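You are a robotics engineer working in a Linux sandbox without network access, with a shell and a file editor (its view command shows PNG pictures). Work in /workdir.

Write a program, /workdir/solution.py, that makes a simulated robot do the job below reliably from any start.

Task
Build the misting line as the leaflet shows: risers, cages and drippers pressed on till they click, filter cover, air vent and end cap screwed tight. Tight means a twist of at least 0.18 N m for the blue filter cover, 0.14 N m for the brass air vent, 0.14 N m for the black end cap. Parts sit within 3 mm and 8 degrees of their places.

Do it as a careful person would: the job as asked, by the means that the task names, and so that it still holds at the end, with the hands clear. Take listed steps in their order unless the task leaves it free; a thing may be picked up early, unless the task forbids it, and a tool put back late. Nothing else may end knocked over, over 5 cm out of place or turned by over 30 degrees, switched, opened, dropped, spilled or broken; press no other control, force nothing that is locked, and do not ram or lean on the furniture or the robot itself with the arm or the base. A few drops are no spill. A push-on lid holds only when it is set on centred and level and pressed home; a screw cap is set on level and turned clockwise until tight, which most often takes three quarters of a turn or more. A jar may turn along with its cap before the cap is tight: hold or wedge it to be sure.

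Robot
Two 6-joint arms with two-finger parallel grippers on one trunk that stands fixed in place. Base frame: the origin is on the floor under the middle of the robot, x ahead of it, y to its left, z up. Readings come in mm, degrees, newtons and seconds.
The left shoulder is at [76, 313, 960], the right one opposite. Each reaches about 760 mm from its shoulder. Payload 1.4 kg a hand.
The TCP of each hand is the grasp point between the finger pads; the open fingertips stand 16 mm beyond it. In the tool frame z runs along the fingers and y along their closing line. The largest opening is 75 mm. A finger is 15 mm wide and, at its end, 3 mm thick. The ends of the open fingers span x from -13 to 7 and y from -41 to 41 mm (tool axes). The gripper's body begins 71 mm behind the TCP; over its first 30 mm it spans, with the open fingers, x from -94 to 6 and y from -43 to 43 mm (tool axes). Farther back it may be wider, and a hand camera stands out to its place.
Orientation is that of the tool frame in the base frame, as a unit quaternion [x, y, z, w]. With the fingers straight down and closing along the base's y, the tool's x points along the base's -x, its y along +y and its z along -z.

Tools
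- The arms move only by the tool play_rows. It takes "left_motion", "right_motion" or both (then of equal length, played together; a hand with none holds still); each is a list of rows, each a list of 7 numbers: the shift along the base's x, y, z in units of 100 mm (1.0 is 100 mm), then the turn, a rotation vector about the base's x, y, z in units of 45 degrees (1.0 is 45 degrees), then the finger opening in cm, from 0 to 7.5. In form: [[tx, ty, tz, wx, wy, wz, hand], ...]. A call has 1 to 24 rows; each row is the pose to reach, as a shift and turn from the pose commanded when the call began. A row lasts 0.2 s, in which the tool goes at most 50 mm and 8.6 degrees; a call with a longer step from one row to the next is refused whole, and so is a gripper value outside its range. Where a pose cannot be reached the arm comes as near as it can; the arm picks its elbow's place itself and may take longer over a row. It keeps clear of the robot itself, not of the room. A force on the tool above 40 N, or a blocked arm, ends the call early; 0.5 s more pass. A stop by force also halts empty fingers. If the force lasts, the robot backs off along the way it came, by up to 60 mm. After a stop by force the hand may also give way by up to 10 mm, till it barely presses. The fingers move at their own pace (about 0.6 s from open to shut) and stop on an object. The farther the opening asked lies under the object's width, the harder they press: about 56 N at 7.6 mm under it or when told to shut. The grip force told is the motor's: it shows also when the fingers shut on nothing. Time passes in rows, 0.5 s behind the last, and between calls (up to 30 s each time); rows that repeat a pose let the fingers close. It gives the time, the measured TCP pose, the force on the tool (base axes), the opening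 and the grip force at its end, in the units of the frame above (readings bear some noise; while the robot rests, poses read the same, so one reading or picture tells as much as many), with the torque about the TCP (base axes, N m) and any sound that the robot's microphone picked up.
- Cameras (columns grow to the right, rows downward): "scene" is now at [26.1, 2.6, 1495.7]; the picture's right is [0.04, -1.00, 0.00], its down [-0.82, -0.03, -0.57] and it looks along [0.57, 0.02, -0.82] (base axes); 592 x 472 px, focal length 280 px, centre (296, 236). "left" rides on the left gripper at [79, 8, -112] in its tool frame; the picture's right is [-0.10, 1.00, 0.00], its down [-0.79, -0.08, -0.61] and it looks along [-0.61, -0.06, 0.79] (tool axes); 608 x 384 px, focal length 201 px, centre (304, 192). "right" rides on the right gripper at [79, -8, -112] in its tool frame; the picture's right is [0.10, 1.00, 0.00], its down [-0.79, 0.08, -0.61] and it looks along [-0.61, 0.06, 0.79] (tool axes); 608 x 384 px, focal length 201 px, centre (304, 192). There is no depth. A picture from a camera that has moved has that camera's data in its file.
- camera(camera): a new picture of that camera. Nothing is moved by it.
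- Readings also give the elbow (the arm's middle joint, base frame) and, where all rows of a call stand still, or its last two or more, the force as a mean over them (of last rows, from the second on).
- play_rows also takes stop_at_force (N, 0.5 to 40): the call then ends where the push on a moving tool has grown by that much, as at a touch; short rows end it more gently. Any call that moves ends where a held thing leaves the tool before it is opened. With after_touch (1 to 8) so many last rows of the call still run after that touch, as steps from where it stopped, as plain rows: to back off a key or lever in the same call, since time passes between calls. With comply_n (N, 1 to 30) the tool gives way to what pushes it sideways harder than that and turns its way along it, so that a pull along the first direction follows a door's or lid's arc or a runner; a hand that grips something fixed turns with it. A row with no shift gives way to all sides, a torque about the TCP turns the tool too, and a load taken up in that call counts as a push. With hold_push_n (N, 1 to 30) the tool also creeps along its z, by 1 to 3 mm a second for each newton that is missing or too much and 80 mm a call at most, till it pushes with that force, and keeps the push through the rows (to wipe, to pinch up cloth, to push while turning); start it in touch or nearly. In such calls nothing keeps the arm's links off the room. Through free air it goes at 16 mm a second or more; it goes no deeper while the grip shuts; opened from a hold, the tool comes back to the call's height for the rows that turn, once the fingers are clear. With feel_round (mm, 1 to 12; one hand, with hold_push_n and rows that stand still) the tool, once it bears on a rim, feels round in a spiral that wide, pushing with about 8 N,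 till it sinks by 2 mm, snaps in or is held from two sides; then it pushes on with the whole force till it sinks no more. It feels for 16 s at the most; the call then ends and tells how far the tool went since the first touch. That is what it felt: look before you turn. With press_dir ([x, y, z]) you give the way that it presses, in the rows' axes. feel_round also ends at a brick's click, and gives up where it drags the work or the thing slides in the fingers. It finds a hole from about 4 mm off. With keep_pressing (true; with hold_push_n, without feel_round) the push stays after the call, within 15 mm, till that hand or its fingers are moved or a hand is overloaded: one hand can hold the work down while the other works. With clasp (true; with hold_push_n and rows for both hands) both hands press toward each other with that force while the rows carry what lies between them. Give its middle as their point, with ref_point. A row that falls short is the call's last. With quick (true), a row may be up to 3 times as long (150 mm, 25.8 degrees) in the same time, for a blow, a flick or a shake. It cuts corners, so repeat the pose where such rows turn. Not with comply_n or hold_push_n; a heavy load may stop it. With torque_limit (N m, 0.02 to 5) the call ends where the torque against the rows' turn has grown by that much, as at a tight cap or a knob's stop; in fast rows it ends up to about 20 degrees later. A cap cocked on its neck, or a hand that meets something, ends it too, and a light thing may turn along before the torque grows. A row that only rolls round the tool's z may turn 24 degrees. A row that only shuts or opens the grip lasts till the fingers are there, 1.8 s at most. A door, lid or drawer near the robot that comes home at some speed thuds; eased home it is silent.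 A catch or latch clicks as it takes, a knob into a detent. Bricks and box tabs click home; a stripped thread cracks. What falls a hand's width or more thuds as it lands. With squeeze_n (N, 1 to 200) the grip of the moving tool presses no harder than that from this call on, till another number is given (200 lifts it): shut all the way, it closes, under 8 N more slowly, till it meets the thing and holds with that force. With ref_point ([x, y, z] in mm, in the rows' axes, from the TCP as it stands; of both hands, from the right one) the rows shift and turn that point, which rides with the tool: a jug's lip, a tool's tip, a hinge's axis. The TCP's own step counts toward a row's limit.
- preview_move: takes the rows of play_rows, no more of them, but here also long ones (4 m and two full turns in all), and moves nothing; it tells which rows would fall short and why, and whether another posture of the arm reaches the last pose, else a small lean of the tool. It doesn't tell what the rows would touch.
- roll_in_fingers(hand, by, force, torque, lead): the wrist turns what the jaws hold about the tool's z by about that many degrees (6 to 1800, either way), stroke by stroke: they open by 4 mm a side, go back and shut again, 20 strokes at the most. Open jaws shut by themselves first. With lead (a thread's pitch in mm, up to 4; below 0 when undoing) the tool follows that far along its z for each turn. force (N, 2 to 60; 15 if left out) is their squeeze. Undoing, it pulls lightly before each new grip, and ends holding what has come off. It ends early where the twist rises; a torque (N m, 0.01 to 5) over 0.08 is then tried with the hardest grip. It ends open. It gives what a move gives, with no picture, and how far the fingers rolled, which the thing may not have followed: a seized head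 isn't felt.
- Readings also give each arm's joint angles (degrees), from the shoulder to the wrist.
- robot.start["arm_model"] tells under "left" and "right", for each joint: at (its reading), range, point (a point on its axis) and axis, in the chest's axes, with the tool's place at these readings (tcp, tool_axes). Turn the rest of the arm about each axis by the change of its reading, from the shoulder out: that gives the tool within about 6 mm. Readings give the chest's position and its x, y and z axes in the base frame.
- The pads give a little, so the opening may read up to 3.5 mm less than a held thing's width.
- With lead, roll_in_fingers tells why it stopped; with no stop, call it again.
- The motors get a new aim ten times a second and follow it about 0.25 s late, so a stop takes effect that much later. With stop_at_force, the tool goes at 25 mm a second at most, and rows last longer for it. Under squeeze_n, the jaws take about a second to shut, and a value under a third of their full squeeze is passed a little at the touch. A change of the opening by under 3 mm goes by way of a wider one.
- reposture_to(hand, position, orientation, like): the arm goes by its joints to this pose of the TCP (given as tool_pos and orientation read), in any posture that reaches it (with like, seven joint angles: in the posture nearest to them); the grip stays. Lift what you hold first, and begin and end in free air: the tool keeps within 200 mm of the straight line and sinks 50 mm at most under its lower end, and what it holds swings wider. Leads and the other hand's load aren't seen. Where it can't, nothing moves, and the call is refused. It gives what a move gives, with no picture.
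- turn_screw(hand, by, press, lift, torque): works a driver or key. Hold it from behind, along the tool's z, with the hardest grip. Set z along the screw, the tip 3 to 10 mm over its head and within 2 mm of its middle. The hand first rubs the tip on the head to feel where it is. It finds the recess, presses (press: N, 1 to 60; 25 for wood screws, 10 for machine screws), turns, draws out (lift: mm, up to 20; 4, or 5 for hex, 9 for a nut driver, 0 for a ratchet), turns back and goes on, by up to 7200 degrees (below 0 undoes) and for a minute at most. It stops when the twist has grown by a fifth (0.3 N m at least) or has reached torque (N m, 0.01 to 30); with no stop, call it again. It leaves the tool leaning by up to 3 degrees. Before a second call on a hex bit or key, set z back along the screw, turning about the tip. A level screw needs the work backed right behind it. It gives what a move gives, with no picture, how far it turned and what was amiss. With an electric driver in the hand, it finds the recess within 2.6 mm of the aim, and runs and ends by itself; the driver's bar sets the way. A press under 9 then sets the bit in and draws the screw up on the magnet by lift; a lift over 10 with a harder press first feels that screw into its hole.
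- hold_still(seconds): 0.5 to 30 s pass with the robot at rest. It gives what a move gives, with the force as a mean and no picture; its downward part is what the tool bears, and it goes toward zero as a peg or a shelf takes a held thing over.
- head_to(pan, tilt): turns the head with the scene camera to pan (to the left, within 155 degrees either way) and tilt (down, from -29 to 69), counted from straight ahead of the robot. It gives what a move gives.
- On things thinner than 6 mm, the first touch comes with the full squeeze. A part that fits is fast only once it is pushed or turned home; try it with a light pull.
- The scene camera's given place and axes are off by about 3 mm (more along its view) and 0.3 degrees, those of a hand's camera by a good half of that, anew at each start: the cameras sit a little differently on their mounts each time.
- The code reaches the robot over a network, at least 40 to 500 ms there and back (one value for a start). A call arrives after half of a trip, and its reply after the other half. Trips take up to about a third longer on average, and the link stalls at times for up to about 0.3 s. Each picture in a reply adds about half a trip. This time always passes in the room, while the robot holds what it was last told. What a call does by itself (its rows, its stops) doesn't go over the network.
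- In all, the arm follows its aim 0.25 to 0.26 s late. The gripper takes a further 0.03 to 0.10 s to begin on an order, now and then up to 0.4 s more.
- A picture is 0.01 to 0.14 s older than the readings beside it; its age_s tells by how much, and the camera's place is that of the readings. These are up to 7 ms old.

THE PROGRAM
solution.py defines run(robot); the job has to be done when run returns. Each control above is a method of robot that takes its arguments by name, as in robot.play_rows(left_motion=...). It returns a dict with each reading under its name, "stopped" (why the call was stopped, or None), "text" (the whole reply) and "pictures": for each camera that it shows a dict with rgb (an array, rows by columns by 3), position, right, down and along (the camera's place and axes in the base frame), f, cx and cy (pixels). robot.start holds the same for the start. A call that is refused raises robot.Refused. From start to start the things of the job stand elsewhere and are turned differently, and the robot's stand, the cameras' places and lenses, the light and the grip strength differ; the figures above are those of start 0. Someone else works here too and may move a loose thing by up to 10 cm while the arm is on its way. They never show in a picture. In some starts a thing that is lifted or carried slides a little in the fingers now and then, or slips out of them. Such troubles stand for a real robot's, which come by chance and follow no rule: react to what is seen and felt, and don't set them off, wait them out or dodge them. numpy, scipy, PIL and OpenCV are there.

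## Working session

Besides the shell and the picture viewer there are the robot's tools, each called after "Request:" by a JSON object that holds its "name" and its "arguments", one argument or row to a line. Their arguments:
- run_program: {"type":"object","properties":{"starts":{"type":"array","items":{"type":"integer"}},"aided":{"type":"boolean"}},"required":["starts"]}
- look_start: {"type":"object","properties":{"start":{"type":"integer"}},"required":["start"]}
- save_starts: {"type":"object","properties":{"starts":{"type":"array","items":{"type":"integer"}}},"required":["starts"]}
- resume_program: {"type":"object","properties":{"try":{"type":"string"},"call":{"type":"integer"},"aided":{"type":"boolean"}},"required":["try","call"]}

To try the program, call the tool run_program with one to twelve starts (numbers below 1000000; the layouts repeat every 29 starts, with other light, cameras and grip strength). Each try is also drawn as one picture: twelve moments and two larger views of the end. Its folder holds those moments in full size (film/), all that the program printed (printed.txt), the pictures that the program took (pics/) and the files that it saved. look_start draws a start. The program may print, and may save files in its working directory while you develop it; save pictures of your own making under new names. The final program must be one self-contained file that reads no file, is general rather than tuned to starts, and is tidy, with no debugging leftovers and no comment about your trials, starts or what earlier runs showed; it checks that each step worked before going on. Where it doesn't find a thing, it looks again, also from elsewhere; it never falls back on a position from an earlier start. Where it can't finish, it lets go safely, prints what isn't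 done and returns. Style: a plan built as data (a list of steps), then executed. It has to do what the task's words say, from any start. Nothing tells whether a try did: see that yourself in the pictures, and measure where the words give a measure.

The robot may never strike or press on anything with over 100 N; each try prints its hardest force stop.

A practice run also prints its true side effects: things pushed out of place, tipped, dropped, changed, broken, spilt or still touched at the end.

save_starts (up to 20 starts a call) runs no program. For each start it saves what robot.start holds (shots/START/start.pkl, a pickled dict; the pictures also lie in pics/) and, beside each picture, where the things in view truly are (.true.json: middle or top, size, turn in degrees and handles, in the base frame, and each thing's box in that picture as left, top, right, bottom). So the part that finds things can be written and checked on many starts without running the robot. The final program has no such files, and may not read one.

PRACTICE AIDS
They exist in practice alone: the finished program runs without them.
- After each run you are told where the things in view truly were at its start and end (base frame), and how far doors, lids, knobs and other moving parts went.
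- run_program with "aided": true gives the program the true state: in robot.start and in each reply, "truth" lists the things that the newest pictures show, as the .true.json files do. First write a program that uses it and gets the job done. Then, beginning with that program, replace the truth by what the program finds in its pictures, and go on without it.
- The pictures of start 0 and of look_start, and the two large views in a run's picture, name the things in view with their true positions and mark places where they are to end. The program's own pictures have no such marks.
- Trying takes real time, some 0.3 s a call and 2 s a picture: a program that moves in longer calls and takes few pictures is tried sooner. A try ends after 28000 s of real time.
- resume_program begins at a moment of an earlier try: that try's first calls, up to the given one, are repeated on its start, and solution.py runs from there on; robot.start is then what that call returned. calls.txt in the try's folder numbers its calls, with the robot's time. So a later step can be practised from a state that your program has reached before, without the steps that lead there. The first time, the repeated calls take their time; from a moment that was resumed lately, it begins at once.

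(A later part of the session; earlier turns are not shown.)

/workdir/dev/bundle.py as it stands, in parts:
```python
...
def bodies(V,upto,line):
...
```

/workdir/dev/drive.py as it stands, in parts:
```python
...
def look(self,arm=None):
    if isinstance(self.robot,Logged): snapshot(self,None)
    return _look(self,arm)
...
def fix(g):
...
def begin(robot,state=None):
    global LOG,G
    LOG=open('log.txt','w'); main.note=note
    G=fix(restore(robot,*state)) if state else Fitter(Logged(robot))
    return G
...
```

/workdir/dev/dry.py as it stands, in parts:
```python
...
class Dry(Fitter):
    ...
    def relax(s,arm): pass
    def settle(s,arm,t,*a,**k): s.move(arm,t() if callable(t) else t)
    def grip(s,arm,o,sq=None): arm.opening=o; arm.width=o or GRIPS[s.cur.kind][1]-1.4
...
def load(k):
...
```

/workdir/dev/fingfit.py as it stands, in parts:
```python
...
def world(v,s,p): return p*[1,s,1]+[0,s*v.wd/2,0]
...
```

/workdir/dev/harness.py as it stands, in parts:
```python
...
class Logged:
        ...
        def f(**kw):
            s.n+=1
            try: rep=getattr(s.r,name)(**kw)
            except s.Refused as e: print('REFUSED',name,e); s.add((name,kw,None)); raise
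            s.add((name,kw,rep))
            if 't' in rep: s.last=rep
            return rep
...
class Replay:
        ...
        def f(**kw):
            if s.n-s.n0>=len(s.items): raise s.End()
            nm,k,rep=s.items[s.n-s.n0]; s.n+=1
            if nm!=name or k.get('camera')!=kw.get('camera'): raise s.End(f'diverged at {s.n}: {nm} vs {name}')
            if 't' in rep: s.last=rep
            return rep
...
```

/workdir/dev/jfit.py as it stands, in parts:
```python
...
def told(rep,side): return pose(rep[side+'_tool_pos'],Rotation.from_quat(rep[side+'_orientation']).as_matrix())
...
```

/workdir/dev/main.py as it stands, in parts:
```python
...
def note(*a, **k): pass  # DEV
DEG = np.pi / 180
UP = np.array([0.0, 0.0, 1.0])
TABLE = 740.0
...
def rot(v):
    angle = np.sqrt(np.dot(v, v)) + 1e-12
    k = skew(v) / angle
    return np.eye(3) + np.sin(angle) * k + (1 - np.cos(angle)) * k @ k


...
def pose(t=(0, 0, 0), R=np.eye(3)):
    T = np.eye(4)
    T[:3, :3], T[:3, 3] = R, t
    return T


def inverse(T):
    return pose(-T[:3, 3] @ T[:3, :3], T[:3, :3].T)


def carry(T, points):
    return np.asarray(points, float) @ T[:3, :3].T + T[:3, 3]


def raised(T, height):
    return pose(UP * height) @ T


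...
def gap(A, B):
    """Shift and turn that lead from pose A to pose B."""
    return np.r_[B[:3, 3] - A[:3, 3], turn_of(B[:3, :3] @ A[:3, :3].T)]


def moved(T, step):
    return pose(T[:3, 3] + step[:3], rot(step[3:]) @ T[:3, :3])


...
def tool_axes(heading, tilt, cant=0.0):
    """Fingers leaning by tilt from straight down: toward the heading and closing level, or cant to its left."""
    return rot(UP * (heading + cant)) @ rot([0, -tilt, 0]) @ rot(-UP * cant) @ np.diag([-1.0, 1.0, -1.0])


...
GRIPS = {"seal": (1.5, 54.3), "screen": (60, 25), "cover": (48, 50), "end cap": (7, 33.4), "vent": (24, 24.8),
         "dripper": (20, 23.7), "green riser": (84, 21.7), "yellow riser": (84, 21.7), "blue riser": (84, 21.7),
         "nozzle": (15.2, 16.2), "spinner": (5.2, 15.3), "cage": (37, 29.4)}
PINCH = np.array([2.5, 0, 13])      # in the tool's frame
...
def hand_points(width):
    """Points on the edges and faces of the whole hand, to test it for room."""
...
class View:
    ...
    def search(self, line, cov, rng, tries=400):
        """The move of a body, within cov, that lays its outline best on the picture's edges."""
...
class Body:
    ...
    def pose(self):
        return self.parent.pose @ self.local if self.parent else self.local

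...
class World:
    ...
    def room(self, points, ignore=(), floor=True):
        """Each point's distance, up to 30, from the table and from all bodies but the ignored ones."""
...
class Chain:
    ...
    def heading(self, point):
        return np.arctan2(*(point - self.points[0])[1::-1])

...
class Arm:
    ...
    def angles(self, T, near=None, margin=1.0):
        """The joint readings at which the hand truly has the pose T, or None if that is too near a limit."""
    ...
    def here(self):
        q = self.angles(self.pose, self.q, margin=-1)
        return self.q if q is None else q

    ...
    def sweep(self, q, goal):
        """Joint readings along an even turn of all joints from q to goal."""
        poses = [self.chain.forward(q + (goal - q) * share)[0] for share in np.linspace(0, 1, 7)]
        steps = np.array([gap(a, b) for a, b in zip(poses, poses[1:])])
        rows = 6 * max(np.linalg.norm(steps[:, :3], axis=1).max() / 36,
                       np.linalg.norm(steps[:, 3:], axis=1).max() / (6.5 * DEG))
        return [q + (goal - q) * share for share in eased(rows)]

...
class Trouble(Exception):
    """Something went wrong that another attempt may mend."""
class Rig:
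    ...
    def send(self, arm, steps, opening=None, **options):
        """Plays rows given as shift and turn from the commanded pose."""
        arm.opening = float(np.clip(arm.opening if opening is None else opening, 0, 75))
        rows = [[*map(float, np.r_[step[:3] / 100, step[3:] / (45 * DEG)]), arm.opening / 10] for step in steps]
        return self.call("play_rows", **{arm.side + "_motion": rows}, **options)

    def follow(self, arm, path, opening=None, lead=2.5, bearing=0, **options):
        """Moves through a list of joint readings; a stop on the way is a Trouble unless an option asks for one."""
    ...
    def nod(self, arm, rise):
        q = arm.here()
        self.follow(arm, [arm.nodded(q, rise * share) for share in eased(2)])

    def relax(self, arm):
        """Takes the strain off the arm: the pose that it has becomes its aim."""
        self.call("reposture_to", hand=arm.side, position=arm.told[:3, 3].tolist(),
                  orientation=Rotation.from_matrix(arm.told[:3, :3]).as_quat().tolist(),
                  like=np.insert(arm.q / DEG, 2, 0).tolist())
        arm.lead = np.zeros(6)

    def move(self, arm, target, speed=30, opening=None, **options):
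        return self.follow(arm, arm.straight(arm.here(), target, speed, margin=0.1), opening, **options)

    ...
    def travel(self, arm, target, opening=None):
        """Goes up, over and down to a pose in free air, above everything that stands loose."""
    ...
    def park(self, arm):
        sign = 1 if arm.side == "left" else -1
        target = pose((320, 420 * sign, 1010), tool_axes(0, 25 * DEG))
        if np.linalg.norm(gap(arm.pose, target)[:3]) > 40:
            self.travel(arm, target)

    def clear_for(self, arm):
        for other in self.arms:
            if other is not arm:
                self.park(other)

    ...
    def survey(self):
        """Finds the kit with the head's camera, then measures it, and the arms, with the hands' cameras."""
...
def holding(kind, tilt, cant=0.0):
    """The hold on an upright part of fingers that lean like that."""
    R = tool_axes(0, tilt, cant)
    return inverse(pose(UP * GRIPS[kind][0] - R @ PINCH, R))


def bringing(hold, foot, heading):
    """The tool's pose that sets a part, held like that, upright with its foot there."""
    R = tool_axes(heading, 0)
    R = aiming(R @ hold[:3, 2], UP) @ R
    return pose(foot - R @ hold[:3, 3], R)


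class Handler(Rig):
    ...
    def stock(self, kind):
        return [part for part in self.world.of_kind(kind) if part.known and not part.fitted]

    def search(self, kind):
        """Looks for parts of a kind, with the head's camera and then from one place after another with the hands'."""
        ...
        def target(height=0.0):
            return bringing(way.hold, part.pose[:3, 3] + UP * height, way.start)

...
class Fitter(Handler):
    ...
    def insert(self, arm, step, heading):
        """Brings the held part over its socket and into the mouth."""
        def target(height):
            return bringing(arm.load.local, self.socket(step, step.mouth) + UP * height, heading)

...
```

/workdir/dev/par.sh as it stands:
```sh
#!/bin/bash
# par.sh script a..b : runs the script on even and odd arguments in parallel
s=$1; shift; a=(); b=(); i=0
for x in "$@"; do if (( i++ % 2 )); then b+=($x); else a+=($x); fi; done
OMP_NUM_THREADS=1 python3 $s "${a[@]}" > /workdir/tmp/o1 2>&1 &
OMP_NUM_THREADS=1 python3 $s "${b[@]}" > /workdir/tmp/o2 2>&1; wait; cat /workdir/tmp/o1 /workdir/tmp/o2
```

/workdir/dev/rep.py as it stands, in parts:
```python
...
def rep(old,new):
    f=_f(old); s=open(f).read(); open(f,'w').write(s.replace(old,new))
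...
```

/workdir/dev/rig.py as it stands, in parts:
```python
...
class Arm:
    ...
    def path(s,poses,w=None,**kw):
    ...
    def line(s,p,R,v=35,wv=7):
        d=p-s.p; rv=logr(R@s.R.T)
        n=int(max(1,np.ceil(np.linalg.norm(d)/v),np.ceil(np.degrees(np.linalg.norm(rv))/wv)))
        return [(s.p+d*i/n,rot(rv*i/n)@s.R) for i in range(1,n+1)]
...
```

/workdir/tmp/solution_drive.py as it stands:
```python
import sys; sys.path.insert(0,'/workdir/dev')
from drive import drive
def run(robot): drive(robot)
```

Request:
{"name": "run_program", "arguments": {
  "starts": [4]
}}

```text
start 4: the program ran to its end; ended at 106 s after 77 calls; force stops 0; side effects: none; picture: runs/028_start4/film.png
truly, at the start (base frame, mm): orange nozzle middle [509.0, -102.0, 768.0], turned -98.0 degrees; white spinner middle [450.0, 137.0, 745.0], turned -96.0 degrees; orange nozzle middle [503.0, -145.0, 768.0], turned -98.0 degrees; white spinner middle [439.0, 43.0, 745.0], turned -66.0 degrees; orange nozzle middle [496.0, -188.0, 768.0], turned -98.0 degrees; white spinner middle [450.0, -17.0, 745.0], turned -79.0 degrees; filter screen middle [570.0, 262.0, 775.0], turned -77.0 degrees; rubber seal middle [505.0, 277.0, 758.0], turned -95.0 degrees; green riser middle [499.0, 100.0, 790.0], turned -90.0 degrees; grey cage middle [403.0, -243.0, 761.0], turned -95.0 degrees; yellow riser middle [500.0, 190.0, 790.0], turned -90.0 degrees; grey cage middle [455.0, -270.0, 761.0], turned -130.0 degrees; blue riser middle [499.0, 145.0, 790.0], turned -90.0 degrees; grey cage middle [784.0, -182.0, 761.0], turned -62.0 degrees; red dripper middle [499.0, 55.0, 764.0], turned -90.0 degrees; red dripper middle [499.0, 10.0, 764.0], turned -90.0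 degrees
truly, at the end (base frame, mm): orange nozzle middle [509.0, -102.0, 768.0], turned -98.0 degrees; white spinner middle [450.0, 137.0, 745.0], turned -96.0 degrees; orange nozzle middle [503.0, -145.0, 768.0], turned -98.0 degrees; white spinner middle [439.0, 43.0, 745.0], turned -66.0 degrees; orange nozzle middle [496.0, -188.0, 768.0], turned -98.0 degrees; white spinner middle [450.0, -17.0, 745.0], turned -79.0 degrees; filter screen middle [570.0, 262.0, 775.0], turned -77.0 degrees; rubber seal middle [505.0, 277.0, 758.0], turned -95.0 degrees; green riser middle [499.0, 100.0, 790.0], turned -90.0 degrees; grey cage middle [403.0, -243.0, 761.0], turned -95.0 degrees; yellow riser middle [500.0, 190.0, 790.0], turned -90.0 degrees; grey cage middle [455.0, -270.0, 761.0], turned -130.0 degrees; blue riser middle [499.0, 145.0, 790.0], turned -90.0 degrees; grey cage middle [784.0, -182.0, 761.0], turned -62.0 degrees; red dripper middle [499.0, 55.0, 764.0], turned -90.0 degrees; red dripper middle [499.0, 10.0, 764.0], turned -90.0 degrees
. ] [ 6.7 -2.2  0.2]
    58.6 [ 722.4 -551.6  921.9] [65.2 39.4 12.8] [ 1.2 -0.7 -0.4]
    59.7 [ 722.4 -551.5  921.9] [65.2 39.4 12.8] [ 1.2 -0.5 -0.7]
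    61.0 [ 722.4 -551.5  922. ] [65.2 39.4 12.8] [ 2.1  0.2 -0.3]
    62.2 [ 722.4 -551.5  922. ] [65.2 39.4 12.8] [1.9 0.2 0.3]
    63.3 [ 722.4 -551.4  922. ] [65.2 39.4 12.8] [ 1.5 -1.9 -0.1]
step 1 2.5 64.8 [ 726.3 -552.3  935.2] [65.4 37.1 13.4] [-1.7  0.8  0. ]
    66.0 [ 726.3 -552.3  935.2] [65.4 37.1 13.4] [-1.3  0.6 -0.3]
    67.1 [ 726.3 -552.3  935.2] [65.4 37.1 13.4] [-2.2  0.2 -0.1]
    68.3 [ 726.3 -552.3  935.2] [65.4 37.1 13.4] [-2.3  0.3  0. ]
    69.4 [ 726.4 -552.2  935.2] [65.4 37.1 13.4] [-2.2 -0.1  0. ]
step 1 -2.5 70.9 [ 723.4 -551.4  919. ] [66.  38.2 13.4] [ 1.4 -1.5  0. ]
    72.0 [ 723.4 -551.4  919. ] [66.  38.2 13.4] [ 1.6 -0.3 -0.9]
    73.2 [ 723.4 -551.4  919.1] [66.  38.2 13.4] [ 1.5 -0.1 -0.4]
    74.5 [ 723.4 -551.4  919.1] [66.  38.3 13.4] [ 1.1 -0.6  0.2]
    75.7 [ 723.4 -551.4  919.2] [66.  38.3 13.4] [ 1.2 -0.9 -0.5]
step 8 2.5 78.5 [ 726.1 -552.4  930.3] [66.  36.6 13.9] [-0.9  0.1  0.2]
    79.7 [ 726.1 -552.3  930.3] [66.  36.6 13.9] [-1.2  1.2 -0.3]
    80.8 [ 726.2 -552.3  930.4] [66.  36.6 13.9] [-1.7  0.5  0. ]
    82.0 [ 726.2 -552.3  930.4] [66.  36.6 13.9] [-1.5  0.2  0.3]
    83.2 [ 726.2 -552.3  930.4] [66.  36.6 13.9] [-1.2  0.4  0.7]
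step 8 -2.5 86.1 [ 724.1 -551.3  922.8] [65.7 38.3 13.1] [ 5.5 -2.6  0. ]
    87.2 [ 723.9 -551.8  921.5] [65.8 38.3 13.1] [ 1.2 -0.6  0.1]
    88.4 [ 723.8 -551.8  921.5] [65.8 38.3 13.1] [ 2.2 -1.  -0.5]
    89.6 [ 723.8 -551.8  921.5] [65.8 38.4 13.1] [ 1.3 -0.3  0.1]
    90.7 [ 723.8 -551.8  921.5] [65.8 38.4 13.1] [ 1.  -0.9  0.6]
nod -4 92.4 [ 722.5 -551.1  910.5] [65.9 40.3 11.6] [0.6 0.  0. ]
    93.5 [ 722.4 -551.1  910.3] [65.9 40.3 11.6] [ 1.1 -1.5 -0.4]
    94.7 [ 722.4 -551.   910.3] [65.9 40.4 11.6] [ 1.  -0.1  0.4]
nod 4 96.4 [ 722.6 -553.   920.2] [65.6 39.  12.8] [-3.5  1.7 -0.7]
    97.6 [ 723.2 -551.2  920.6] [65.6 39.  12.8] [-0.2 -1.2 -0.7]
    98.7 [ 723.2 -551.2  920.7] [65.5 39.  12.8] [ 0.3  0.7 -0.5]
shut 100.2 [ 723.4 -551.2  921.9] [65.2 39.7 12.1] [ 1.5 -1.  -0.3]
    101.3 [ 723.4 -551.2  922. ] [65.2 39.7 12.1] [ 1.3 -0.1  0.7]
    102.5 [ 723.4 -551.2  922. ] [65.2 39.7 12.1] [ 2.  -0.6  0.3]
open 104.0 [ 723.1 -550.9  922.7] [64.9 40.2 12. ] [ 0.  -0.6 -0.7]
    105.1 [ 723.2 -550.9  922.8] [64.9 40.2 12. ] [-0.4 -0.3 -0.6]
    106.3 [ 723.2 -550.9  922.9] [64.9 40.2 12. ] [-0.7 -0.7 -0.6]
```

```bash
cd /workdir; head -42 runs/028_start4/printed.txt
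```

```text
arrive 6.7 [ 730.1 -556.2  915. ] [70.  31.7 15.5] [-0.7 -0.3 -0.6]
    7.9 [ 730.1 -556.5  915. ] [70.1 31.6 15.6] [-0.5  0.2  1. ]
    9.1 [ 730.  -556.6  914.9] [70.1 31.6 15.6] [-0.7  0.3  0.3]
    10.2 [ 730.  -556.6  914.9] [70.1 31.6 15.6] [ 0.   0.3 -0.1]
    11.4 [ 730.  -556.7  914.9] [70.1 31.6 15.6] [0.6 0.6 0.4]
    12.5 [ 730.  -556.7  914.8] [70.1 31.6 15.6] [-1.1  0.7  0.4]
step 1 2.5 14.0 [ 733.5 -557.7  916. ] [72.7 26.2 18.1] [ 4.5 -2.  -0.1]
    15.2 [ 733.8 -557.3  915.1] [72.8 26.1 18.1] [ 0.2 -0.6 -0.1]
    16.3 [ 733.8 -557.3  915.1] [72.8 26.1 18.1] [ 0.3 -0.4 -0.5]
    17.5 [ 733.8 -557.3  915. ] [72.8 26.2 18.1] [-0.3  0.2  0.7]
    18.6 [ 733.8 -557.3  915. ] [72.8 26.2 18.1] [ 0.2  0.3 -0.6]
step 1 -2.5 20.2 [ 729.4 -554.5  904.6] [71.5 30.1 16.9] [ 5.5 -1.7 -1.6]
    21.4 [ 729.1 -555.8  904.7] [71.3 30.5 16.6] [ 1.3 -1.1  0. ]
    22.5 [ 729.1 -555.8  904.7] [71.3 30.5 16.6] [ 2.3 -1.   0.5]
    23.7 [ 729.1 -555.8  904.7] [71.3 30.5 16.6] [ 2.6 -0.6 -0.2]
    24.8 [ 729.1 -555.8  904.7] [71.3 30.5 16.6] [ 2.1 -0.9 -1.1]
step 8 2.5 27.7 [ 732.4 -557.5  915.2] [71.8 28.1 17.2] [-4.9  2.1 -0.2]
    28.9 [ 732.5 -557.   916.1] [71.7 28.1 17.1] [-0.8  1.1 -1.3]
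    30.0 [ 732.5 -557.   916.1] [71.7 28.1 17.1] [-1.1  0.5  1.2]
    31.2 [ 732.5 -557.   916.1] [71.7 28.1 17.1] [-1.2  1.2  0.3]
    32.4 [ 732.6 -557.   916.1] [71.7 28.1 17.2] [-1.1  0.7 -0.8]
step 8 -2.5 35.2 [ 730.1 -555.9  906.2] [71.7 29.5 17. ] [ 1.7 -1.3 -0.3]
    36.4 [ 730.1 -556.   906.3] [71.7 29.5 17. ] [ 2.3 -0.6 -0.7]
    37.5 [ 730.1 -556.   906.3] [71.7 29.5 17. ] [ 1.1 -0.6  0. ]
    38.7 [ 730.1 -556.   906.3] [71.7 29.6 17. ] [ 1.1 -0.9  0.6]
    39.9 [ 730.1 -556.   906.3] [71.7 29.6 17. ] [ 1.5 -0.7  0. ]
nod -4 41.5 [ 729.3 -556.5  904.5] [70.9 31.8 15.2] [-2.5  1.  -0.2]
    42.7 [ 729.4 -556.4  904.8] [70.8 31.8 15.2] [-0.4 -0.4  0.5]
    43.9 [ 729.4 -556.5  904.9] [70.8 31.8 15.2] [-0.7  0.  -0.2]
nod 4 45.5 [ 729.3 -555.8  911. ] [70.2 31.9 15.6] [ 1.3 -0.3 -0.6]
    46.7 [ 729.3 -555.8  911.2] [70.1 31.9 15.6] [ 0.7 -0.9  0.3]
    47.9 [ 729.3 -555.8  911.3] [70.1 31.9 15.6] [ 1.4 -0.5 -0.8]
shut 49.5 [ 730.7 -556.1  922.3] [69.7 31.  16.1] [-1.1  0.4 -0.1]
    50.8 [ 730.7 -556.1  922.3] [69.7 31.  16.1] [-1.3 -0.1 -0.3]
    52.0 [ 730.7 -556.1  922.3] [69.7 30.9 16.1] [-1.5  0.  -0.2]
open 53.6 [ 730.  -556.   917.6] [69.8 31.6 15.7] [ 0.9 -0.9  0.1]
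    54.8 [ 730.  -556.   917.6] [69.8 31.6 15.7] [ 0.4 -0.2 -0.1]
    56.0 [ 730.  -556.   917.6] [69.8 31.6 15.7] [ 1.5 -0.7  0.6]
arrive 57.4 [ 723.4 -551.3  923.5] [65.3 38.9 13. ] [ 6.7 -2.2  0.2]
    58.6 [ 722.4 -551.6  921.9] [65.2 39.4 12.8] [ 1.2 -0.7 -0.4]
    59.7 [ 722.4 -551.5  921.9] [65.2 39.4 12.8] [ 1.2 -0.5 -0.7]
    61.0 [ 722.4 -551.5  922. ] [65.2 39.4 12.8] [ 2.1  0.2 -0.3]
```

```bash
cd /workdir; cat > solution.py <<'E'
import sys; sys.path.insert(0,'/workdir/dev')
from drive import *
def run(robot):
    g=begin(robot); arm=g.arms[1]; Z=np.zeros(6)
    goal=np.radians([-20,70,33,16,86,-29])
    g.follow(arm,arm.sweep(arm.here(),goal))
    def series(tag,f,n=12):
        out=[]
        for i in range(n): f(i); out.append(np.r_[arm.told[:3,3],arm.q/DEG,g.robot.last['t']])
        out=np.array(out); print(tag,'sd xyz',out[:,:3].std(0).round(1),'sd q',out[:,3:9].std(0).round(2),'dt',np.diff(out[:,9]).mean().round(1),'elbow',out[:,5].round(1),'z',out[:,2].round())
    series('1 row',lambda i:g.send(arm,[Z]))
    series('3 rows',lambda i:g.send(arm,[Z]*3))
    series('1 row grip',lambda i:g.send(arm,[Z],42*(i%2)))
    series('other hand',lambda i:g.send(g.arms[0],[Z]*2),6)
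    series('stop_at_force',lambda i:g.send(arm,[Z],42*(i%2),stop_at_force=30))
    series('quick',lambda i:g.send(arm,[Z],42*(i%2),quick=True))
    series('relax',lambda i:g.relax(arm),8)
    series('relax+grip',lambda i:(g.relax(arm),g.send(arm,[Z],42*(i%2))))
E
```

```text
(no output)
```

Request:
{"name": "run_program", "arguments": {
  "starts": [4]
}}

```text
start 4: the program ran to its end; ended at 114 s after 100 calls; force stops 0; side effects: none; picture: runs/029_start4/film.png
truly, at the start (base frame, mm): orange nozzle middle [509.0, -102.0, 768.0], turned -98.0 degrees; white spinner middle [450.0, 137.0, 745.0], turned -96.0 degrees; orange nozzle middle [503.0, -145.0, 768.0], turned -98.0 degrees; white spinner middle [439.0, 43.0, 745.0], turned -66.0 degrees; orange nozzle middle [496.0, -188.0, 768.0], turned -98.0 degrees; white spinner middle [450.0, -17.0, 745.0], turned -79.0 degrees; filter screen middle [570.0, 262.0, 775.0], turned -77.0 degrees; rubber seal middle [505.0, 277.0, 758.0], turned -95.0 degrees; green riser middle [499.0, 100.0, 790.0], turned -90.0 degrees; grey cage middle [403.0, -243.0, 761.0], turned -95.0 degrees; yellow riser middle [500.0, 190.0, 790.0], turned -90.0 degrees; grey cage middle [455.0, -270.0, 761.0], turned -130.0 degrees; blue riser middle [499.0, 145.0, 790.0], turned -90.0 degrees; grey cage middle [784.0, -182.0, 761.0], turned -62.0 degrees; red dripper middle [499.0, 55.0, 764.0], turned -90.0 degrees; red dripper middle [499.0, 10.0, 764.0], turned -90.0 degrees
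truly, at the end (base frame, mm): orange nozzle middle [509.0, -102.0, 768.0], turned -98.0 degrees; white spinner middle [450.0, 137.0, 745.0], turned -96.0 degrees; orange nozzle middle [503.0, -145.0, 768.0], turned -98.0 degrees; white spinner middle [439.0, 43.0, 745.0], turned -66.0 degrees; orange nozzle middle [496.0, -188.0, 768.0], turned -98.0 degrees; white spinner middle [450.0, -17.0, 745.0], turned -79.0 degrees; filter screen middle [570.0, 262.0, 775.0], turned -77.0 degrees; rubber seal middle [505.0, 277.0, 758.0], turned -95.0 degrees; green riser middle [499.0, 100.0, 790.0], turned -90.0 degrees; grey cage middle [403.0, -243.0, 761.0], turned -95.0 degrees; yellow riser middle [500.0, 190.0, 790.0], turned -90.0 degrees; grey cage middle [455.0, -270.0, 761.0], turned -130.0 degrees; blue riser middle [499.0, 145.0, 790.0], turned -90.0 degrees; grey cage middle [784.0, -182.0, 761.0], turned -62.0 degrees; red dripper middle [499.0, 55.0, 764.0], turned -90.0 degrees; red dripper middle [499.0, 10.0, 764.0], turned -90.0 degrees
1 row sd xyz [0.  0.1 0.1] sd q [0.03 0.03 0.04 0.   0.   0.  ] dt 0.9 elbow [33.6 33.6 33.6 33.6 33.6 33.6 33.6 33.6 33.6 33.5 33.5 33.5] z [898. 898. 898. 898. 898. 898. 899. 899. 899. 899. 899. 899.]
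3 rows sd xyz [0.  0.1 0.1] sd q [0.   0.   0.05 0.   0.   0.  ] dt 1.3 elbow [33.5 33.5 33.5 33.5 33.5 33.5 33.5 33.5 33.4 33.4 33.4 33.4] z [899. 899. 899. 899. 899. 899. 899. 899. 899. 899. 899. 899.]
1 row grip sd xyz [0.4 0.5 1.7] sd q [0.04 0.17 0.44 0.3  0.07 0.12] dt 1.2 elbow [32.3 32.4 32.7 32.9 33.2 33.5 33.6 32.4 33.3 33.4 32.9 33.3] z [896. 895. 896. 896. 894. 895. 895. 901. 896. 896. 897. 894.]
other hand sd xyz [0. 0. 0.] sd q [0. 0. 0. 0. 0. 0.] dt 1.1 elbow [33.3 33.3 33.3 33.3 33.3 33.3] z [894. 894. 894. 894. 894. 894.]
stop_at_force sd xyz [0.6 0.6 3.6] sd q [0.03 0.16 0.59 0.34 0.05 0.07] dt 1.2 elbow [33.2 33.6 33.3 32.9 31.6 32.9 33.9 33.1 33.1 32.1 33.  33.3] z [894. 894. 897. 896. 903. 895. 890. 897. 896. 902. 893. 892.]
quick sd xyz [0.4 0.2 2. ] sd q [0.05 0.13 0.45 0.38 0.08 0.04] dt 1.2 elbow [33.4 32.6 32.7 33.7 33.2 34.2 33.  33.6 33.5 33.8 33.6 33. ] z [892. 898. 896. 892. 896. 892. 895. 892. 896. 894. 893. 897.]
relax sd xyz [0.  0.1 0.1] sd q [0.03 0.   0.   0.03 0.   0.  ] dt 0.9 elbow [33. 33. 33. 33. 33. 33. 33. 33.] z [897. 897. 897. 897. 897. 897. 897. 897.]
relax+grip sd xyz [0.2 0.4 2.2] sd q [0.05 0.04 0.5  0.53 0.06 0.  ] dt 2.0 elbow [32.7 32.3 32.9 32.5 32.4 32.5 32.5 32.1 31.9 31.7 31.2 31.4] z [899. 902. 900. 902. 902. 902. 902. 903. 904. 904. 907. 905.]
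```

```bash
cd /workdir; cat runs/029_start4/printed.txt
```

```text
1 row sd xyz [0.  0.1 0.1] sd q [0.03 0.03 0.04 0.   0.   0.  ] dt 0.9 elbow [33.6 33.6 33.6 33.6 33.6 33.6 33.6 33.6 33.6 33.5 33.5 33.5] z [898. 898. 898. 898. 898. 898. 899. 899. 899. 899. 899. 899.]
3 rows sd xyz [0.  0.1 0.1] sd q [0.   0.   0.05 0.   0.   0.  ] dt 1.3 elbow [33.5 33.5 33.5 33.5 33.5 33.5 33.5 33.5 33.4 33.4 33.4 33.4] z [899. 899. 899. 899. 899. 899. 899. 899. 899. 899. 899. 899.]
1 row grip sd xyz [0.4 0.5 1.7] sd q [0.04 0.17 0.44 0.3  0.07 0.12] dt 1.2 elbow [32.3 32.4 32.7 32.9 33.2 33.5 33.6 32.4 33.3 33.4 32.9 33.3] z [896. 895. 896. 896. 894. 895. 895. 901. 896. 896. 897. 894.]
other hand sd xyz [0. 0. 0.] sd q [0. 0. 0. 0. 0. 0.] dt 1.1 elbow [33.3 33.3 33.3 33.3 33.3 33.3] z [894. 894. 894. 894. 894. 894.]
stop_at_force sd xyz [0.6 0.6 3.6] sd q [0.03 0.16 0.59 0.34 0.05 0.07] dt 1.2 elbow [33.2 33.6 33.3 32.9 31.6 32.9 33.9 33.1 33.1 32.1 33.  33.3] z [894. 894. 897. 896. 903. 895. 890. 897. 896. 902. 893. 892.]
quick sd xyz [0.4 0.2 2. ] sd q [0.05 0.13 0.45 0.38 0.08 0.04] dt 1.2 elbow [33.4 32.6 32.7 33.7 33.2 34.2 33.  33.6 33.5 33.8 33.6 33. ] z [892. 898. 896. 892. 896. 892. 895. 892. 896. 894. 893. 897.]
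relax sd xyz [0.  0.1 0.1] sd q [0.03 0.   0.   0.03 0.   0.  ] dt 0.9 elbow [33. 33. 33. 33. 33. 33. 33. 33.] z [897. 897. 897. 897. 897. 897. 897. 897.]
relax+grip sd xyz [0.2 0.4 2.2] sd q [0.05 0.04 0.5  0.53 0.06 0.  ] dt 2.0 elbow [32.7 32.3 32.9 32.5 32.4 32.5 32.5 32.1 31.9 31.7 31.2 31.4] z [899. 902. 900. 902. 902. 902. 902. 903. 904. 904. 907. 905.]
```

```bash
cd /workdir; grep -l -i "slipped\|LOST" runs/*/log.txt; grep -h -i -B7 -A6 "slipped" runs/021_start0/log.txt runs/022_start0/log.txt | cut -c1-200 | head -70; echo; echo big shifts; grep -H " held " runs/02[57]_*/log.txt | python3 -c "
import sys,re
for l in sys.stdin:
    v=[float(x) for x in re.search(r'shift=\[(.*?)\]',l).group(1).split()]
    if max(map(abs,v[:3]))>3 or max(map(abs,v[3:]))>6: print(l[5:150].rstrip())"
```

```text
runs/021_start0/log.txt
  [599] tighten heading=20.12 torque=[0.14 0.06 0.47]
  [603] left part=vent:0.66 at=[-0.19 0.45 -1.3] lean=[-0.62 2.1]
## dripper 1 state 603 t=1109.3 real=1005 cpu=35
  [603] way arm=right cost=0.00 angles=[35.0 35.5 21.3]
  [608] hover part=dripper:0.84 moved=[-0.01 0.09 -0.01]
  [613] around part=dripper:0.50 off=[-0.55 0.65 0.18]
  [616] grip width=22.30
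  [617] trouble step=dripper 1 what=the dripper has slipped out
  [617] way arm=right cost=0.17 angles=[35.0 78.9 21.3]
  [618] trouble step=dripper 1 what=the right arm was stopped: stopped in row 1 (right hand): the held thing left the tool; the commanded pose is now the measured one
  [618] way arm=right cost=0.17 angles=[35.0 78.9 21.3]
  [621] hover part=dripper:0.84 moved=[0.07 0.01 -0]
  [627] around part=dripper:0.63 off=[-0.51 0.31 -1.6]
  [635] grip width=22.30

big shifts
025_start10/log.txt:  [548] held part=yellow riser:0.66 width=20.50 shift=[-2.4 -1.2 3.2 0.48 -2.9 -0.58]
025_start5/log.txt:  [779] held part=spinner:0.63 width=14.30 shift=[-7.5 -0.09 -4.9 -0.51 4.7 0.49]
025_start5/log.txt:  [909] held part=spinner:0.13 width=14.30 shift=[6.1 0.81 -14.3 0.05 0 0.04]
025_start7/log.txt:  [767] held part=spinner:0.66 width=14.20 shift=[-7.1 -0.14 -4.9 -0.65 4.4 0.57]
025_start7/log.txt:  [1000] held part=spinner:0.77 width=13.90 shift=[-7.6 0.02 -4.9 -0.22 1.5 0.26]
025_start7/log.txt:  [1132] held part=spinner:0.79 width=13.90 shift=[-7.2 0.04 -4.9 0.26 5.2 -0.37]
025_start9/log.txt:  [862] held part=spinner:0.71 width=13.90 shift=[-7.2 -0.04 -5.0 -0.04 4.9 0.03]
025_start9/log.txt:  [990] held part=spinner:0.52 width=13.90 shift=[-7.8 0.08 -4.4 0.13 4.5 -0.16]
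025_start9/log.txt:  [1126] held part=spinner:0.46 width=13.90 shift=[-7.3 0.03 -5.0 0.13 4.2 -0.11]
025_start9/log.txt:  [1252] held part=spinner:0.52 width=13.90 shift=[-7.8 0.04 -4.5 0.12 4.7 -0.12]
025_start9/log.txt:  [1383] held part=spinner:0.49 width=13.90 shift=[-7.0 -0.05 -5.2 -0.5 5.0 0.47]
027_start15/log.txt:  [1071] held part=spinner:0.46 width=13.90 shift=[1.6 0.11 -3.4 -0.12 -0.35 0.14]
027_start17/log.txt:  [930] held part=spinner:0.68 width=14.00 shift=[-0.51 -0.14 -0.26 -0.21 6.1 0.2]
027_start24/log.txt:  [941] held part=spinner:0.57 width=14.00 shift=[0.65 -0.25 -0.35 -0.34 7.8 0.38]
027_start4/log.txt:  [922] held part=spinner:0.84 width=14.00 shift=[-1.3 0.17 3.1 -0.33 2.3 0.39]
027_start4/log.txt:  [1159] held part=cage:0.67 width=28.40 shift=[-3.2 1.9 1.3 -0.42 0.55 0.15]
```

```bash
cd /workdir/dev; cp ../tmp/solution_drive.py ../solution.py; cat rep.py; cat build.sh; cat > ../tmp/e1.py <<'E'
import sys; sys.path.insert(0,'/workdir/dev')
from rep import rep, between
rep('2_kit','''"green riser": (84, 21.7), "yellow riser": (84, 21.7), "blue riser": (84, 21.7)''','''"green riser": (85, 21.7), "yellow riser": (85, 21.7), "blue riser": (85, 21.7)''')
rep('2_kit','"cage": (37, 29.4)','"cage": (35, 29.4)')
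rep('6_rig','''        """Corrects the soft arm step by step until it rests at the target."""
        for _ in range(tries):
            error = gap(arm.pose, target() if callable(target) else target)
            if np.hypot(*error[:2]) < level and abs(error[2]) < height and np.linalg.norm(error[3:]) < 1.2 * DEG:
                return True
            self.move(arm, moved(arm.pose, error * [0.65, 0.65, 0.5, 0.4, 0.4, 0.4]), 10, lead=0)
        return False
''','''        """Corrects the soft arm until it rests at the target, asking less with each try. Tells whether it does."""
        for count in range(tries + 1):
            error = gap(arm.pose, target() if callable(target) else target)
            off = max(np.hypot(*error[:2]) / level, abs(error[2]) / height, np.linalg.norm(error[3:]) / (1.2 * DEG))
            if off < 1 + max(count - 1, 0) * 0.3:
                return True
            if count < tries:
                self.move(arm, moved(arm.pose, error * [0.65, 0.65, 0.5, 0.4, 0.4, 0.4]), 10, lead=0)
        return False
''')
rep('7_handling','''        self.settle(arm, target(), 0.8, 0.9)
''','''        if not self.settle(arm, target(), 0.8, 0.9, 11):
            raise Trouble(f"the hand doesn't come to rest at the {part.kind}")
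        note('rest', off=gap(arm.pose, target())[:3], elbow=arm.q[2] / DEG)  # DEV
''')
rep('7_handling','''    """The hold on an upright part of fingers that lean like that."""
    R = tool_axes(0, tilt, cant)
    return inverse(pose(UP * GRIPS[kind][0] - R @ PINCH, R))''','''    """The hold on an upright part of fingers that lean like that; canted fingers take it lower."""
    R = tool_axes(0, tilt, cant)
    return inverse(pose(UP * (GRIPS[kind][0] - 5 * abs(cant)) - R @ PINCH, R))''')
E
python3 ../tmp/e1.py; ./build.sh; ./par.sh dry.py 4 15 2 11 25 27
```

```text
"""usage in python: from rep import rep, between"""
import glob
def _f(old):
    hits=[f for f in sorted(glob.glob('/workdir/dev/src/*.py')) if old in open(f).read()]
    assert len(hits)==1 and open(hits[0]).read().count(old)==1,(hits,old[:70]); return hits[0]
def rep(old,new):
    f=_f(old); s=open(f).read(); open(f,'w').write(s.replace(old,new))
def between(a,b,new):
    f=_f(a); s=open(f).read(); i=s.index(a); j=s.index(b,i+len(a)) if b else len(s); open(f,'w').write(s[:i]+new+s[j:])
#!/bin/bash
cd /workdir/dev; cat src/[0-9]*.py > main.py
4 25s/3 [-326.  443.] elb [32. 63. 67. 75.] cover l50..$1.1<120> | end cap r40..$1.1<110> | vent l40.+25$2.5<50> | blue cage r61c+36+43$1.4 r55..
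2 22s/2 [-393.  435.] elb [31. 61. 67. 75.] cover l55..$1.4<120> | end cap r45..$1.1<110> | vent l40.+25$2.5<50>
25 26s/3 [-374.  403.] elb [48. 62. 68. 75.] cover l50..$1.1<120> | end cap r50..$1.1<120> | vent l40.+25$2.5<50> | green cage r61..$1.0
15 25s/3 [-389.  391.] elb [32. 63. 68. 76.] cover l45..$1.1<120> | end cap r40..$1.1<110> | vent l40.+25$2.5<50> | blue cage r63c+36+43$2.5 r55..
11 22s/2 [-346.  441.] elb [43. 64. 67. 76.] cover l50..$1.1<120> | end cap r40..$1.1<110> | vent l40.+25$2.7<45>
27 26s/3 [-372.  424.] elb [49. 63. 68. 76.] cover l55..$1.2<120> | end cap r40..$1.1<110> | vent l40.+25$2.7<45>Traceback (most recent call last):
  File "/workdir/dev/../tmp/e1.py", line 3, in <module>
    rep('2_kit','''"green riser": (84, 21.7), "yellow riser": (84, 21.7), "blue riser": (84, 21.7)''','''"green riser": (85, 21.7), "yellow riser": (85, 21.7), "blue riser": (85, 21.7)''')
    ~~~^^^^^^^^^^^^^^^^^^^^^^^^^^^^^^^^^^^^^^^^^^^^^^^^^^^^^^^^^^^^^^^^^^^^^^^^^^^^^^^^^^^^^^^^^^^^^^^^^^^^^^^^^^^^^^^^^^^^^^^^^^^^^^^^^^^^^^^^^^^^^^^^^^^^^^^^^^^^^^^^^^^^^^^^^^^^^^^^^^^^^
TypeError: rep() takes 2 positional arguments but 3 were given
```

```bash
cd /workdir/dev; sed -i "s/^rep('[0-9]_[a-z]*',/rep(/" ../tmp/e1.py; python3 ../tmp/e1.py; ./build.sh; ./par.sh dry.py 4 15 2 11 25 27
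```

```text
Traceback (most recent call last):
  File "/workdir/dev/dry.py", line 58, in <module>
    print(k,f'{time.time()-t0:.0f}s/{slow:.0f}',np.round(g.wide),'elb',np.sort(ELB[-38:])[[0,3,10,19]].round(),' | '.join(out),flush=True)
                                                                       ~~~~~~~~~~~~~~~~~~^^^^^^^^^^^^^
IndexError: index 0 is out of bounds for axis 0 with size 0
Traceback (most recent call last):
  File "/workdir/dev/dry.py", line 58, in <module>
    print(k,f'{time.time()-t0:.0f}s/{slow:.0f}',np.round(g.wide),'elb',np.sort(ELB[-38:])[[0,3,10,19]].round(),' | '.join(out),flush=True)
                                                                       ~~~~~~~~~~~~~~~~~~^^^^^^^^^^^^^
IndexError: index 0 is out of bounds for axis 0 with size 0
```

```bash
cd /workdir/dev; sed -i "s/def settle(s,arm,t,\*a,\*\*k): s.move(arm,t() if callable(t) else t)/def settle(s,arm,t,*a,**k): s.move(arm,t() if callable(t) else t); return True/" dry.py; ./par.sh dry.py 4 15 2 11 25 27
```

```text
4 28s/3 [-326.  443.] elb [32. 63. 67. 75.] cover l50..$1.1<120> | end cap r40..$1.1<110> | vent l40.+25$2.5<50> | blue cage r61c+36+43$2.2 r55..
2 26s/2 [-393.  435.] elb [31. 61. 68. 76.] cover l55..$1.4<120> | end cap r45..$1.1<110> | vent l40.+25$2.5<50>
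25 27s/3 [-374.  403.] elb [48. 62. 68. 75.] cover l50..$1.1<120> | end cap r50..$1.1<120> | vent l40.+25$2.5<50> | green cage r61..$1.2
15 27s/3 [-389.  391.] elb [60. 64. 68. 85.] cover l45..$1.1<120> | end cap r40..$1.1<110> | vent l40.+25$2.5<50> | blue cage !!no way to bring a cage to its place!!
11 25s/2 [-346.  441.] elb [43. 64. 67. 76.] cover l50..$1.1<120> | end cap r40..$1.1<110> | vent l40.+25$2.7<45>
27 26s/3 [-372.  424.] elb [41. 63. 68. 72.] cover l55..$1.2<120> | end cap r40..$1.1<110> | vent l40.+25$2.7<45>
```

```bash
cd /workdir/dev; cat > ../tmp/far.py <<'E'
import sys; sys.path.insert(0,'/workdir/dev')
from drive import *
g=fix(pickle.load(open('/workdir/runs/027_start15/state/1237.pkl','rb'))); arm=g.arms[1]; w=g.world
c=g.stock('cage')[0]; foot=c.pose[:3,3]; print(foot, arm.chain.limits.T/DEG, arm.chain.span, arm.errors[18:], arm.errors[:6]/DEG, carry(inverse(w.line.pose),foot), w.bodies[1].pose[:3,3], carry(inverse(w.bodies[1].pose),foot))
pts=hand_points(42); need=np.minimum(0.2 + 0.12 * np.linalg.norm(pts - PINCH - pts * [0, 1, 0], axis=1), 11)
for cant in (0,-15,-30,-45,30):
    for tilt in (50,55,58,61,65,70,75):
        hold=holding('cage',tilt*DEG,cant*DEG); ca=np.arctan(-hold[1,2]/hold[0,2]); row=[]
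        for sw in (-18,-12,-6,0,6,12,18,24):
            T=bringing(hold,foot,arm.chain.heading(foot)+sw*DEG-ca); q=arm.angles(T,margin=0)
            r=w.room(carry(T,pts),[c]); i=(r/need).argmin()
            row.append(f'{q[2]/DEG if q is not None else 0:3.0f}/{r[i]:3.0f}')
        print(cant,tilt,' '.join(row),pts[i].round())
E
python3 ../tmp/far.py
```

```text
[ 789.98 -172.28  738.81] [[-148.  -88.    2.  -88.    2. -118.]
 [ 173.  118.  175.   88.  178.  118.]] 516.2166884594044 [ 9.77 -2.68 -0.44] [-0.01 -0.75  0.85  0.45  0.14  1.21] [400.72 162.25   0.1 ] [815.62 107.29 741.2 ] [275.51 -53.85  -4.16]
0 50   0/ -8   0/ -8   0/ -8   0/ -8   0/ -0   0/ 16   0/ 28   0/ 30 [-94.  23. -56.]
0 55   0/-10   0/-10   0/ -9   0/-14   0/  0   0/ 16   0/ 18   0/ 20 [  88.   28. -104.]
0 58   0/-10   0/ -9   0/ -9   0/-11   0/  0   0/  9   0/ 11   0/ 18 [  88.   28. -104.]
0 61   0/-12   0/-12  21/-12  24/-14  22/ -0   0/ -0   0/  5   0/ 11 [ 104.  -28. -123.]
0 65  25/-12  33/-14  37/-14  38/-15  37/ -5  34/ -5  26/ -1   0/ -1 [ 104.  -28. -123.]
0 70  38/-15  43/-15  46/-15  47/-15  46/-15  44/-15  39/-15  30/-15 [ 104.  -28. -123.]
0 75  45/-29  49/-29  51/-29  52/-29  52/-29  49/-29  45/-29  39/-29 [ 104.  -28. -123.]
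-15 50   0/ -8   0/ -8   0/ -8   0/  4   0/ 19   0/ 19   0/ 28   0/ 30 [-94.  23. -56.]
-15 55   0/ -9   0/ -8   0/ -8   0/  4   0/ 13   0/ 15   0/ 24   0/ 24 [ 104.   28. -123.]
-15 58   0/ -9   0/ -9   0/-11   0/  4   0/  5   0/ 11   0/ 15   0/ 15 [ 104.   28. -123.]
-15 61   0/-10   0/-15  17/-13  25/ -5  26/ -1  23/  6   0/  6   0/  6 [ 104.   28. -123.]
-15 65   0/-14  29/-14  35/-10  38/ -5  39/ -5  37/ -5  33/ -5  24/ -5 [ 104.   28. -123.]
-15 70  33/-20  40/-20  45/-20  47/-20  47/-20  46/-20  43/-20  38/-20 [ 104.   28. -123.]
-15 75  41/-34  47/-34  50/-34  52/-34  52/-34  51/-34  49/-34  44/-34 [ 104.   28. -123.]
-30 50   0/-12   0/ -7   0/  8   0/ 12   0/ 13   0/ 16   0/ 30   0/ 30 [-94.  23. -56.]
-30 55   0/-14   0/ -4   0/  7   0/ 15   0/ 19   0/ 26   0/ 26   0/ 26 [ 104.   28. -123.]
-30 58   0/ -9   0/ -9   0/  6   0/  7   0/ 17   0/ 17   0/ 17   0/ 17 [ 104.   28. -123.]
-30 61   0/-14   0/ -9  17/ -3  28/  4  31/  8  31/  8  28/  8  17/  8 [ 104.   28. -123.]
-30 65   0/-14  26/ -9  35/ -5  39/ -4  41/ -4  41/ -4  39/ -4  34/ -4 [ 104.   28. -123.]
-30 70  28/-18  38/-18  44/-18  47/-18  49/-18  49/-18  47/-18  43/-18 [ 104.   28. -123.]
-30 75  36/-32  44/-32  49/-32  52/-32  53/-32  53/-32  51/-32  48/-32 [ 104.   28. -123.]
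-45 50   0/ -3   0/  2   0/  6   0/  9   0/ 15   0/ 19   0/ 30   0/ 30 [-94.  23. -56.]
-45 55   0/ -2   0/  4   0/  6   0/ 10   0/ 15   0/ 21   0/ 30   0/ 30 [-94.  23. -56.]
-45 58   0/ -6   0/  6   0/  6   0/ 11  25/ 24  27/ 24  26/ 24  17/ 24 [  88.   28. -104.]
-45 61   0/ -6   0/  4  22/  9  32/ 16  36/ 16  37/ 16  36/ 16  32/ 16 [ 104.   28. -123.]
-45 65   0/ -6  24/ -3  35/  4  41/  4  44/  4  45/  4  44/  4  41/  4 [ 104.   28. -123.]
-45 70  21/-10  36/-10  43/-10  48/-10  50/-10  51/-10  50/-10  47/-10 [ 104.   28. -123.]
-45 75  31/-23  42/-23  48/-23  52/-23  54/-23  55/-23  54/-23  51/-23 [ 104.   28. -123.]
30 50   0/ -9   0/ -7   0/ -7   0/-11   0/ -5   0/ -6   0/ -8   0/  4 [  96.   28. -114.]
30 55   0/-11   0/ -9   0/ -7   0/-11   0/ -9   0/ -9   0/ -3   0/  5 [  96.   28. -114.]
30 58   0/ -7   0/-10   0/-12   0/ -8   0/ -9   0/ -8   0/-10   0/  5 [  96.   28. -114.]
30 61  27/ -9  31/-10  31/-15  28/-12  20/ -7   0/ -8   0/-11   0/  5 [  96.   28. -114.]
30 65  39/-10  41/ -9  41/ -9  40/-13  35/-12  27/ -8   0/-11   0/ -4 [ 104.  -28. -123.]
30 70  47/-18  48/-18  49/-18  47/-18  44/-18  39/-18  29/-18   0/-18 [ 104.  -28. -123.]
30 75  51/-32  53/-32  53/-32  52/-32  49/-32  45/-32  37/-32  22/-32 [ 104.  -28. -123.]
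```

```bash
cd /workdir; cat > solution.py <<'E'
import sys; sys.path.insert(0,'/workdir/dev')
from drive import *
def run(robot):
    g=begin(robot); g.survey()
    for arm,spot,cases in ((g.arms[1],(700,-450),((66,0),(66,-30),(66,30),(74,-30))),(g.arms[0],(720,480),((66,30),(66,-30)))):
      g.clear_for(arm)
      for tilt,cant in cases:
        R=tool_axes(arm.chain.heading(np.r_[spot,0]),tilt*DEG,0)@rot(UP*cant*DEG)
        T=pose(np.r_[spot,800],R); pts=hand_points(42)
        T=raised(T,TABLE+8-carry(T,pts)[:,2].min())
        print('room',g.world.room(carry(T,pts),floor=False).min())
        if g.world.room(carry(T,pts),floor=False).min()<15: continue
        g.travel(arm,raised(T,25),42); g.look(arm); g.move(arm,T,8); out=[]
        for k in range(1,14):
            g.nod(arm,-3.0); p=carry(arm.pose,pts); i=p[:,2].argmin(); out.append((round(p[i,2]-TABLE,1),round(arm.force[2],1)))
            if arm.force[2]>4.5: break
        print(arm.side,tilt,cant,round(arm.q[2]/DEG),pts[i].round(),' '.join(f'{a}/{b}' for a,b in out))
        g.relax(arm); g.move(arm,raised(arm.pose,50),10)
      g.park(arm)
E
```

```text
(no output)
```

Request:
{"name": "run_program", "arguments": {
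  "starts": [21]
}}

```text
start 21: the program ran to its end; ended at 162 s after 89 calls; force stops 0; side effects: none; picture: runs/030_start21/film.png
truly, at the start (base frame, mm): orange nozzle middle [457.0, -129.0, 768.0], turned -95.0 degrees; white spinner middle [346.0, 91.0, 745.0], turned -115.0 degrees; orange nozzle middle [453.0, -171.0, 768.0], turned -95.0 degrees; white spinner middle [377.0, 9.0, 745.0], turned -68.0 degrees; orange nozzle middle [449.0, -214.0, 768.0], turned -95.0 degrees; white spinner middle [331.0, -65.0, 745.0], turned -111.0 degrees; filter screen middle [369.0, 263.0, 775.0], turned -119.0 degrees; rubber seal middle [439.0, 222.0, 758.0], turned -89.0 degrees; green riser middle [480.0, 45.0, 790.0], turned -80.0 degrees; grey cage middle [358.0, -216.0, 761.0], turned -126.0 degrees; yellow riser middle [463.0, 133.0, 790.0], turned -80.0 degrees; grey cage middle [644.0, -230.0, 761.0], turned -60.0 degrees; blue riser middle [472.0, 89.0, 790.0], turned -80.0 degrees; grey cage middle [553.0, -329.0, 761.0], turned -95.0 degrees; red dripper middle [488.0, 0.0, 764.0], turned -80.0 degrees; red dripper middle [496.0, -44.0, 764.0], turned -80.0 degrees
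truly, at the end (base frame, mm): orange nozzle middle [457.0, -129.0, 768.0], turned -95.0 degrees; orange nozzle middle [453.0, -171.0, 768.0], turned -95.0 degrees; white spinner middle [377.0, 9.0, 745.0], turned -68.0 degrees; orange nozzle middle [449.0, -214.0, 768.0], turned -95.0 degrees; white spinner middle [331.0, -65.0, 745.0], turned -111.0 degrees; filter screen middle [369.0, 263.0, 775.0], turned -119.0 degrees; rubber seal middle [439.0, 222.0, 758.0], turned -89.0 degrees; green riser middle [480.0, 45.0, 790.0], turned -80.0 degrees; grey cage middle [358.0, -216.0, 761.0], turned -126.0 degrees; yellow riser middle [463.0, 133.0, 790.0], turned -80.0 degrees; grey cage middle [644.0, -230.0, 761.0], turned -60.0 degrees; blue riser middle [472.0, 89.0, 790.0], turned -80.0 degrees; grey cage middle [553.0, -329.0, 761.0], turned -95.0 degrees; red dripper middle [488.0, 0.0, 764.0], turned -80.0 degrees; red dripper middle [496.0, -44.0, 764.0], turned -80.0 degrees; blue filter cover middle [549.0, 270.0, 779.0], turned -96.0 degrees
room 30.0
right 66 0 81 [ 104.  -28. -123.] 8.2/0.1 5.7/0.0 2.9/0.7 1.2/1.3 -0.5/2.4 -0.4/2.0 -0.7/3.6 -1.2/4.7
room 30.0
right 66 -30 81 [ 104.   28. -123.] 17.0/2.9 17.0/1.5 16.2/3.9 15.7/5.7
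room 7.578328773304591
room 30.0
right 74 -30 86 [ 104.   28. -123.] 11.3/0.4 10.7/1.8 10.7/2.2 10.2/2.5 9.2/3.4 8.9/3.6 9.2/3.1 7.4/4.8
room 30.0
left 66 30 64 [ 104.  -28. -123.] 1.2/-2.0 -3.3/1.3 -9.4/1.0 -14.8/2.4 -14.6/3.2 -14.9/3.3 -14.7/4.0 -14.7/4.0 -15.3/4.8
room 30.0
left 66 -30 64 [ 104.   28. -123.] 8.9/0.4 5.9/0.7 2.7/0.5 -1.0/-0.3 -3.8/0.5 -7.9/-0.5 -8.9/3.2 -9.1/2.9 -8.3/3.2 -9.0/5.4
```

```bash
cd /workdir; ls runs/030_start21/film runs/030_start21/pics | head -50; grep -n "camera" runs/030_start21/calls.txt | cut -c1-100 | tail -6
```

```text
runs/030_start21/film:
00_0s.png
01_7s.png
02_34s.png
03_46s.png
04_57s.png
05_70s.png
06_88s.png
07_101s.png
08_113s.png
09_127s.png
10_152s.png
11_162s.png

runs/030_start21/pics:
000_left.json
000_left.png
000_right.json
000_right.png
000_scene.json
000_scene.png
005_scene.json
005_scene.png
008_left.json
008_left.png
010_left.json
010_left.png
013_left.json
013_left.png
017_right.json
017_right.png
019_right.json
019_right.png
022_right.json
022_right.png
026_right.json
026_right.png
043_right.json
043_right.png
056_right.json
056_right.png
075_left.json
075_left.png
094_left.json
094_left.png
17:17 39.9 s camera
20:20 46.4 s camera
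34:34 68.2 s camera
44:44 83.2 s camera
59:59 111.2 s camera
74:74 136.1 s camera
```

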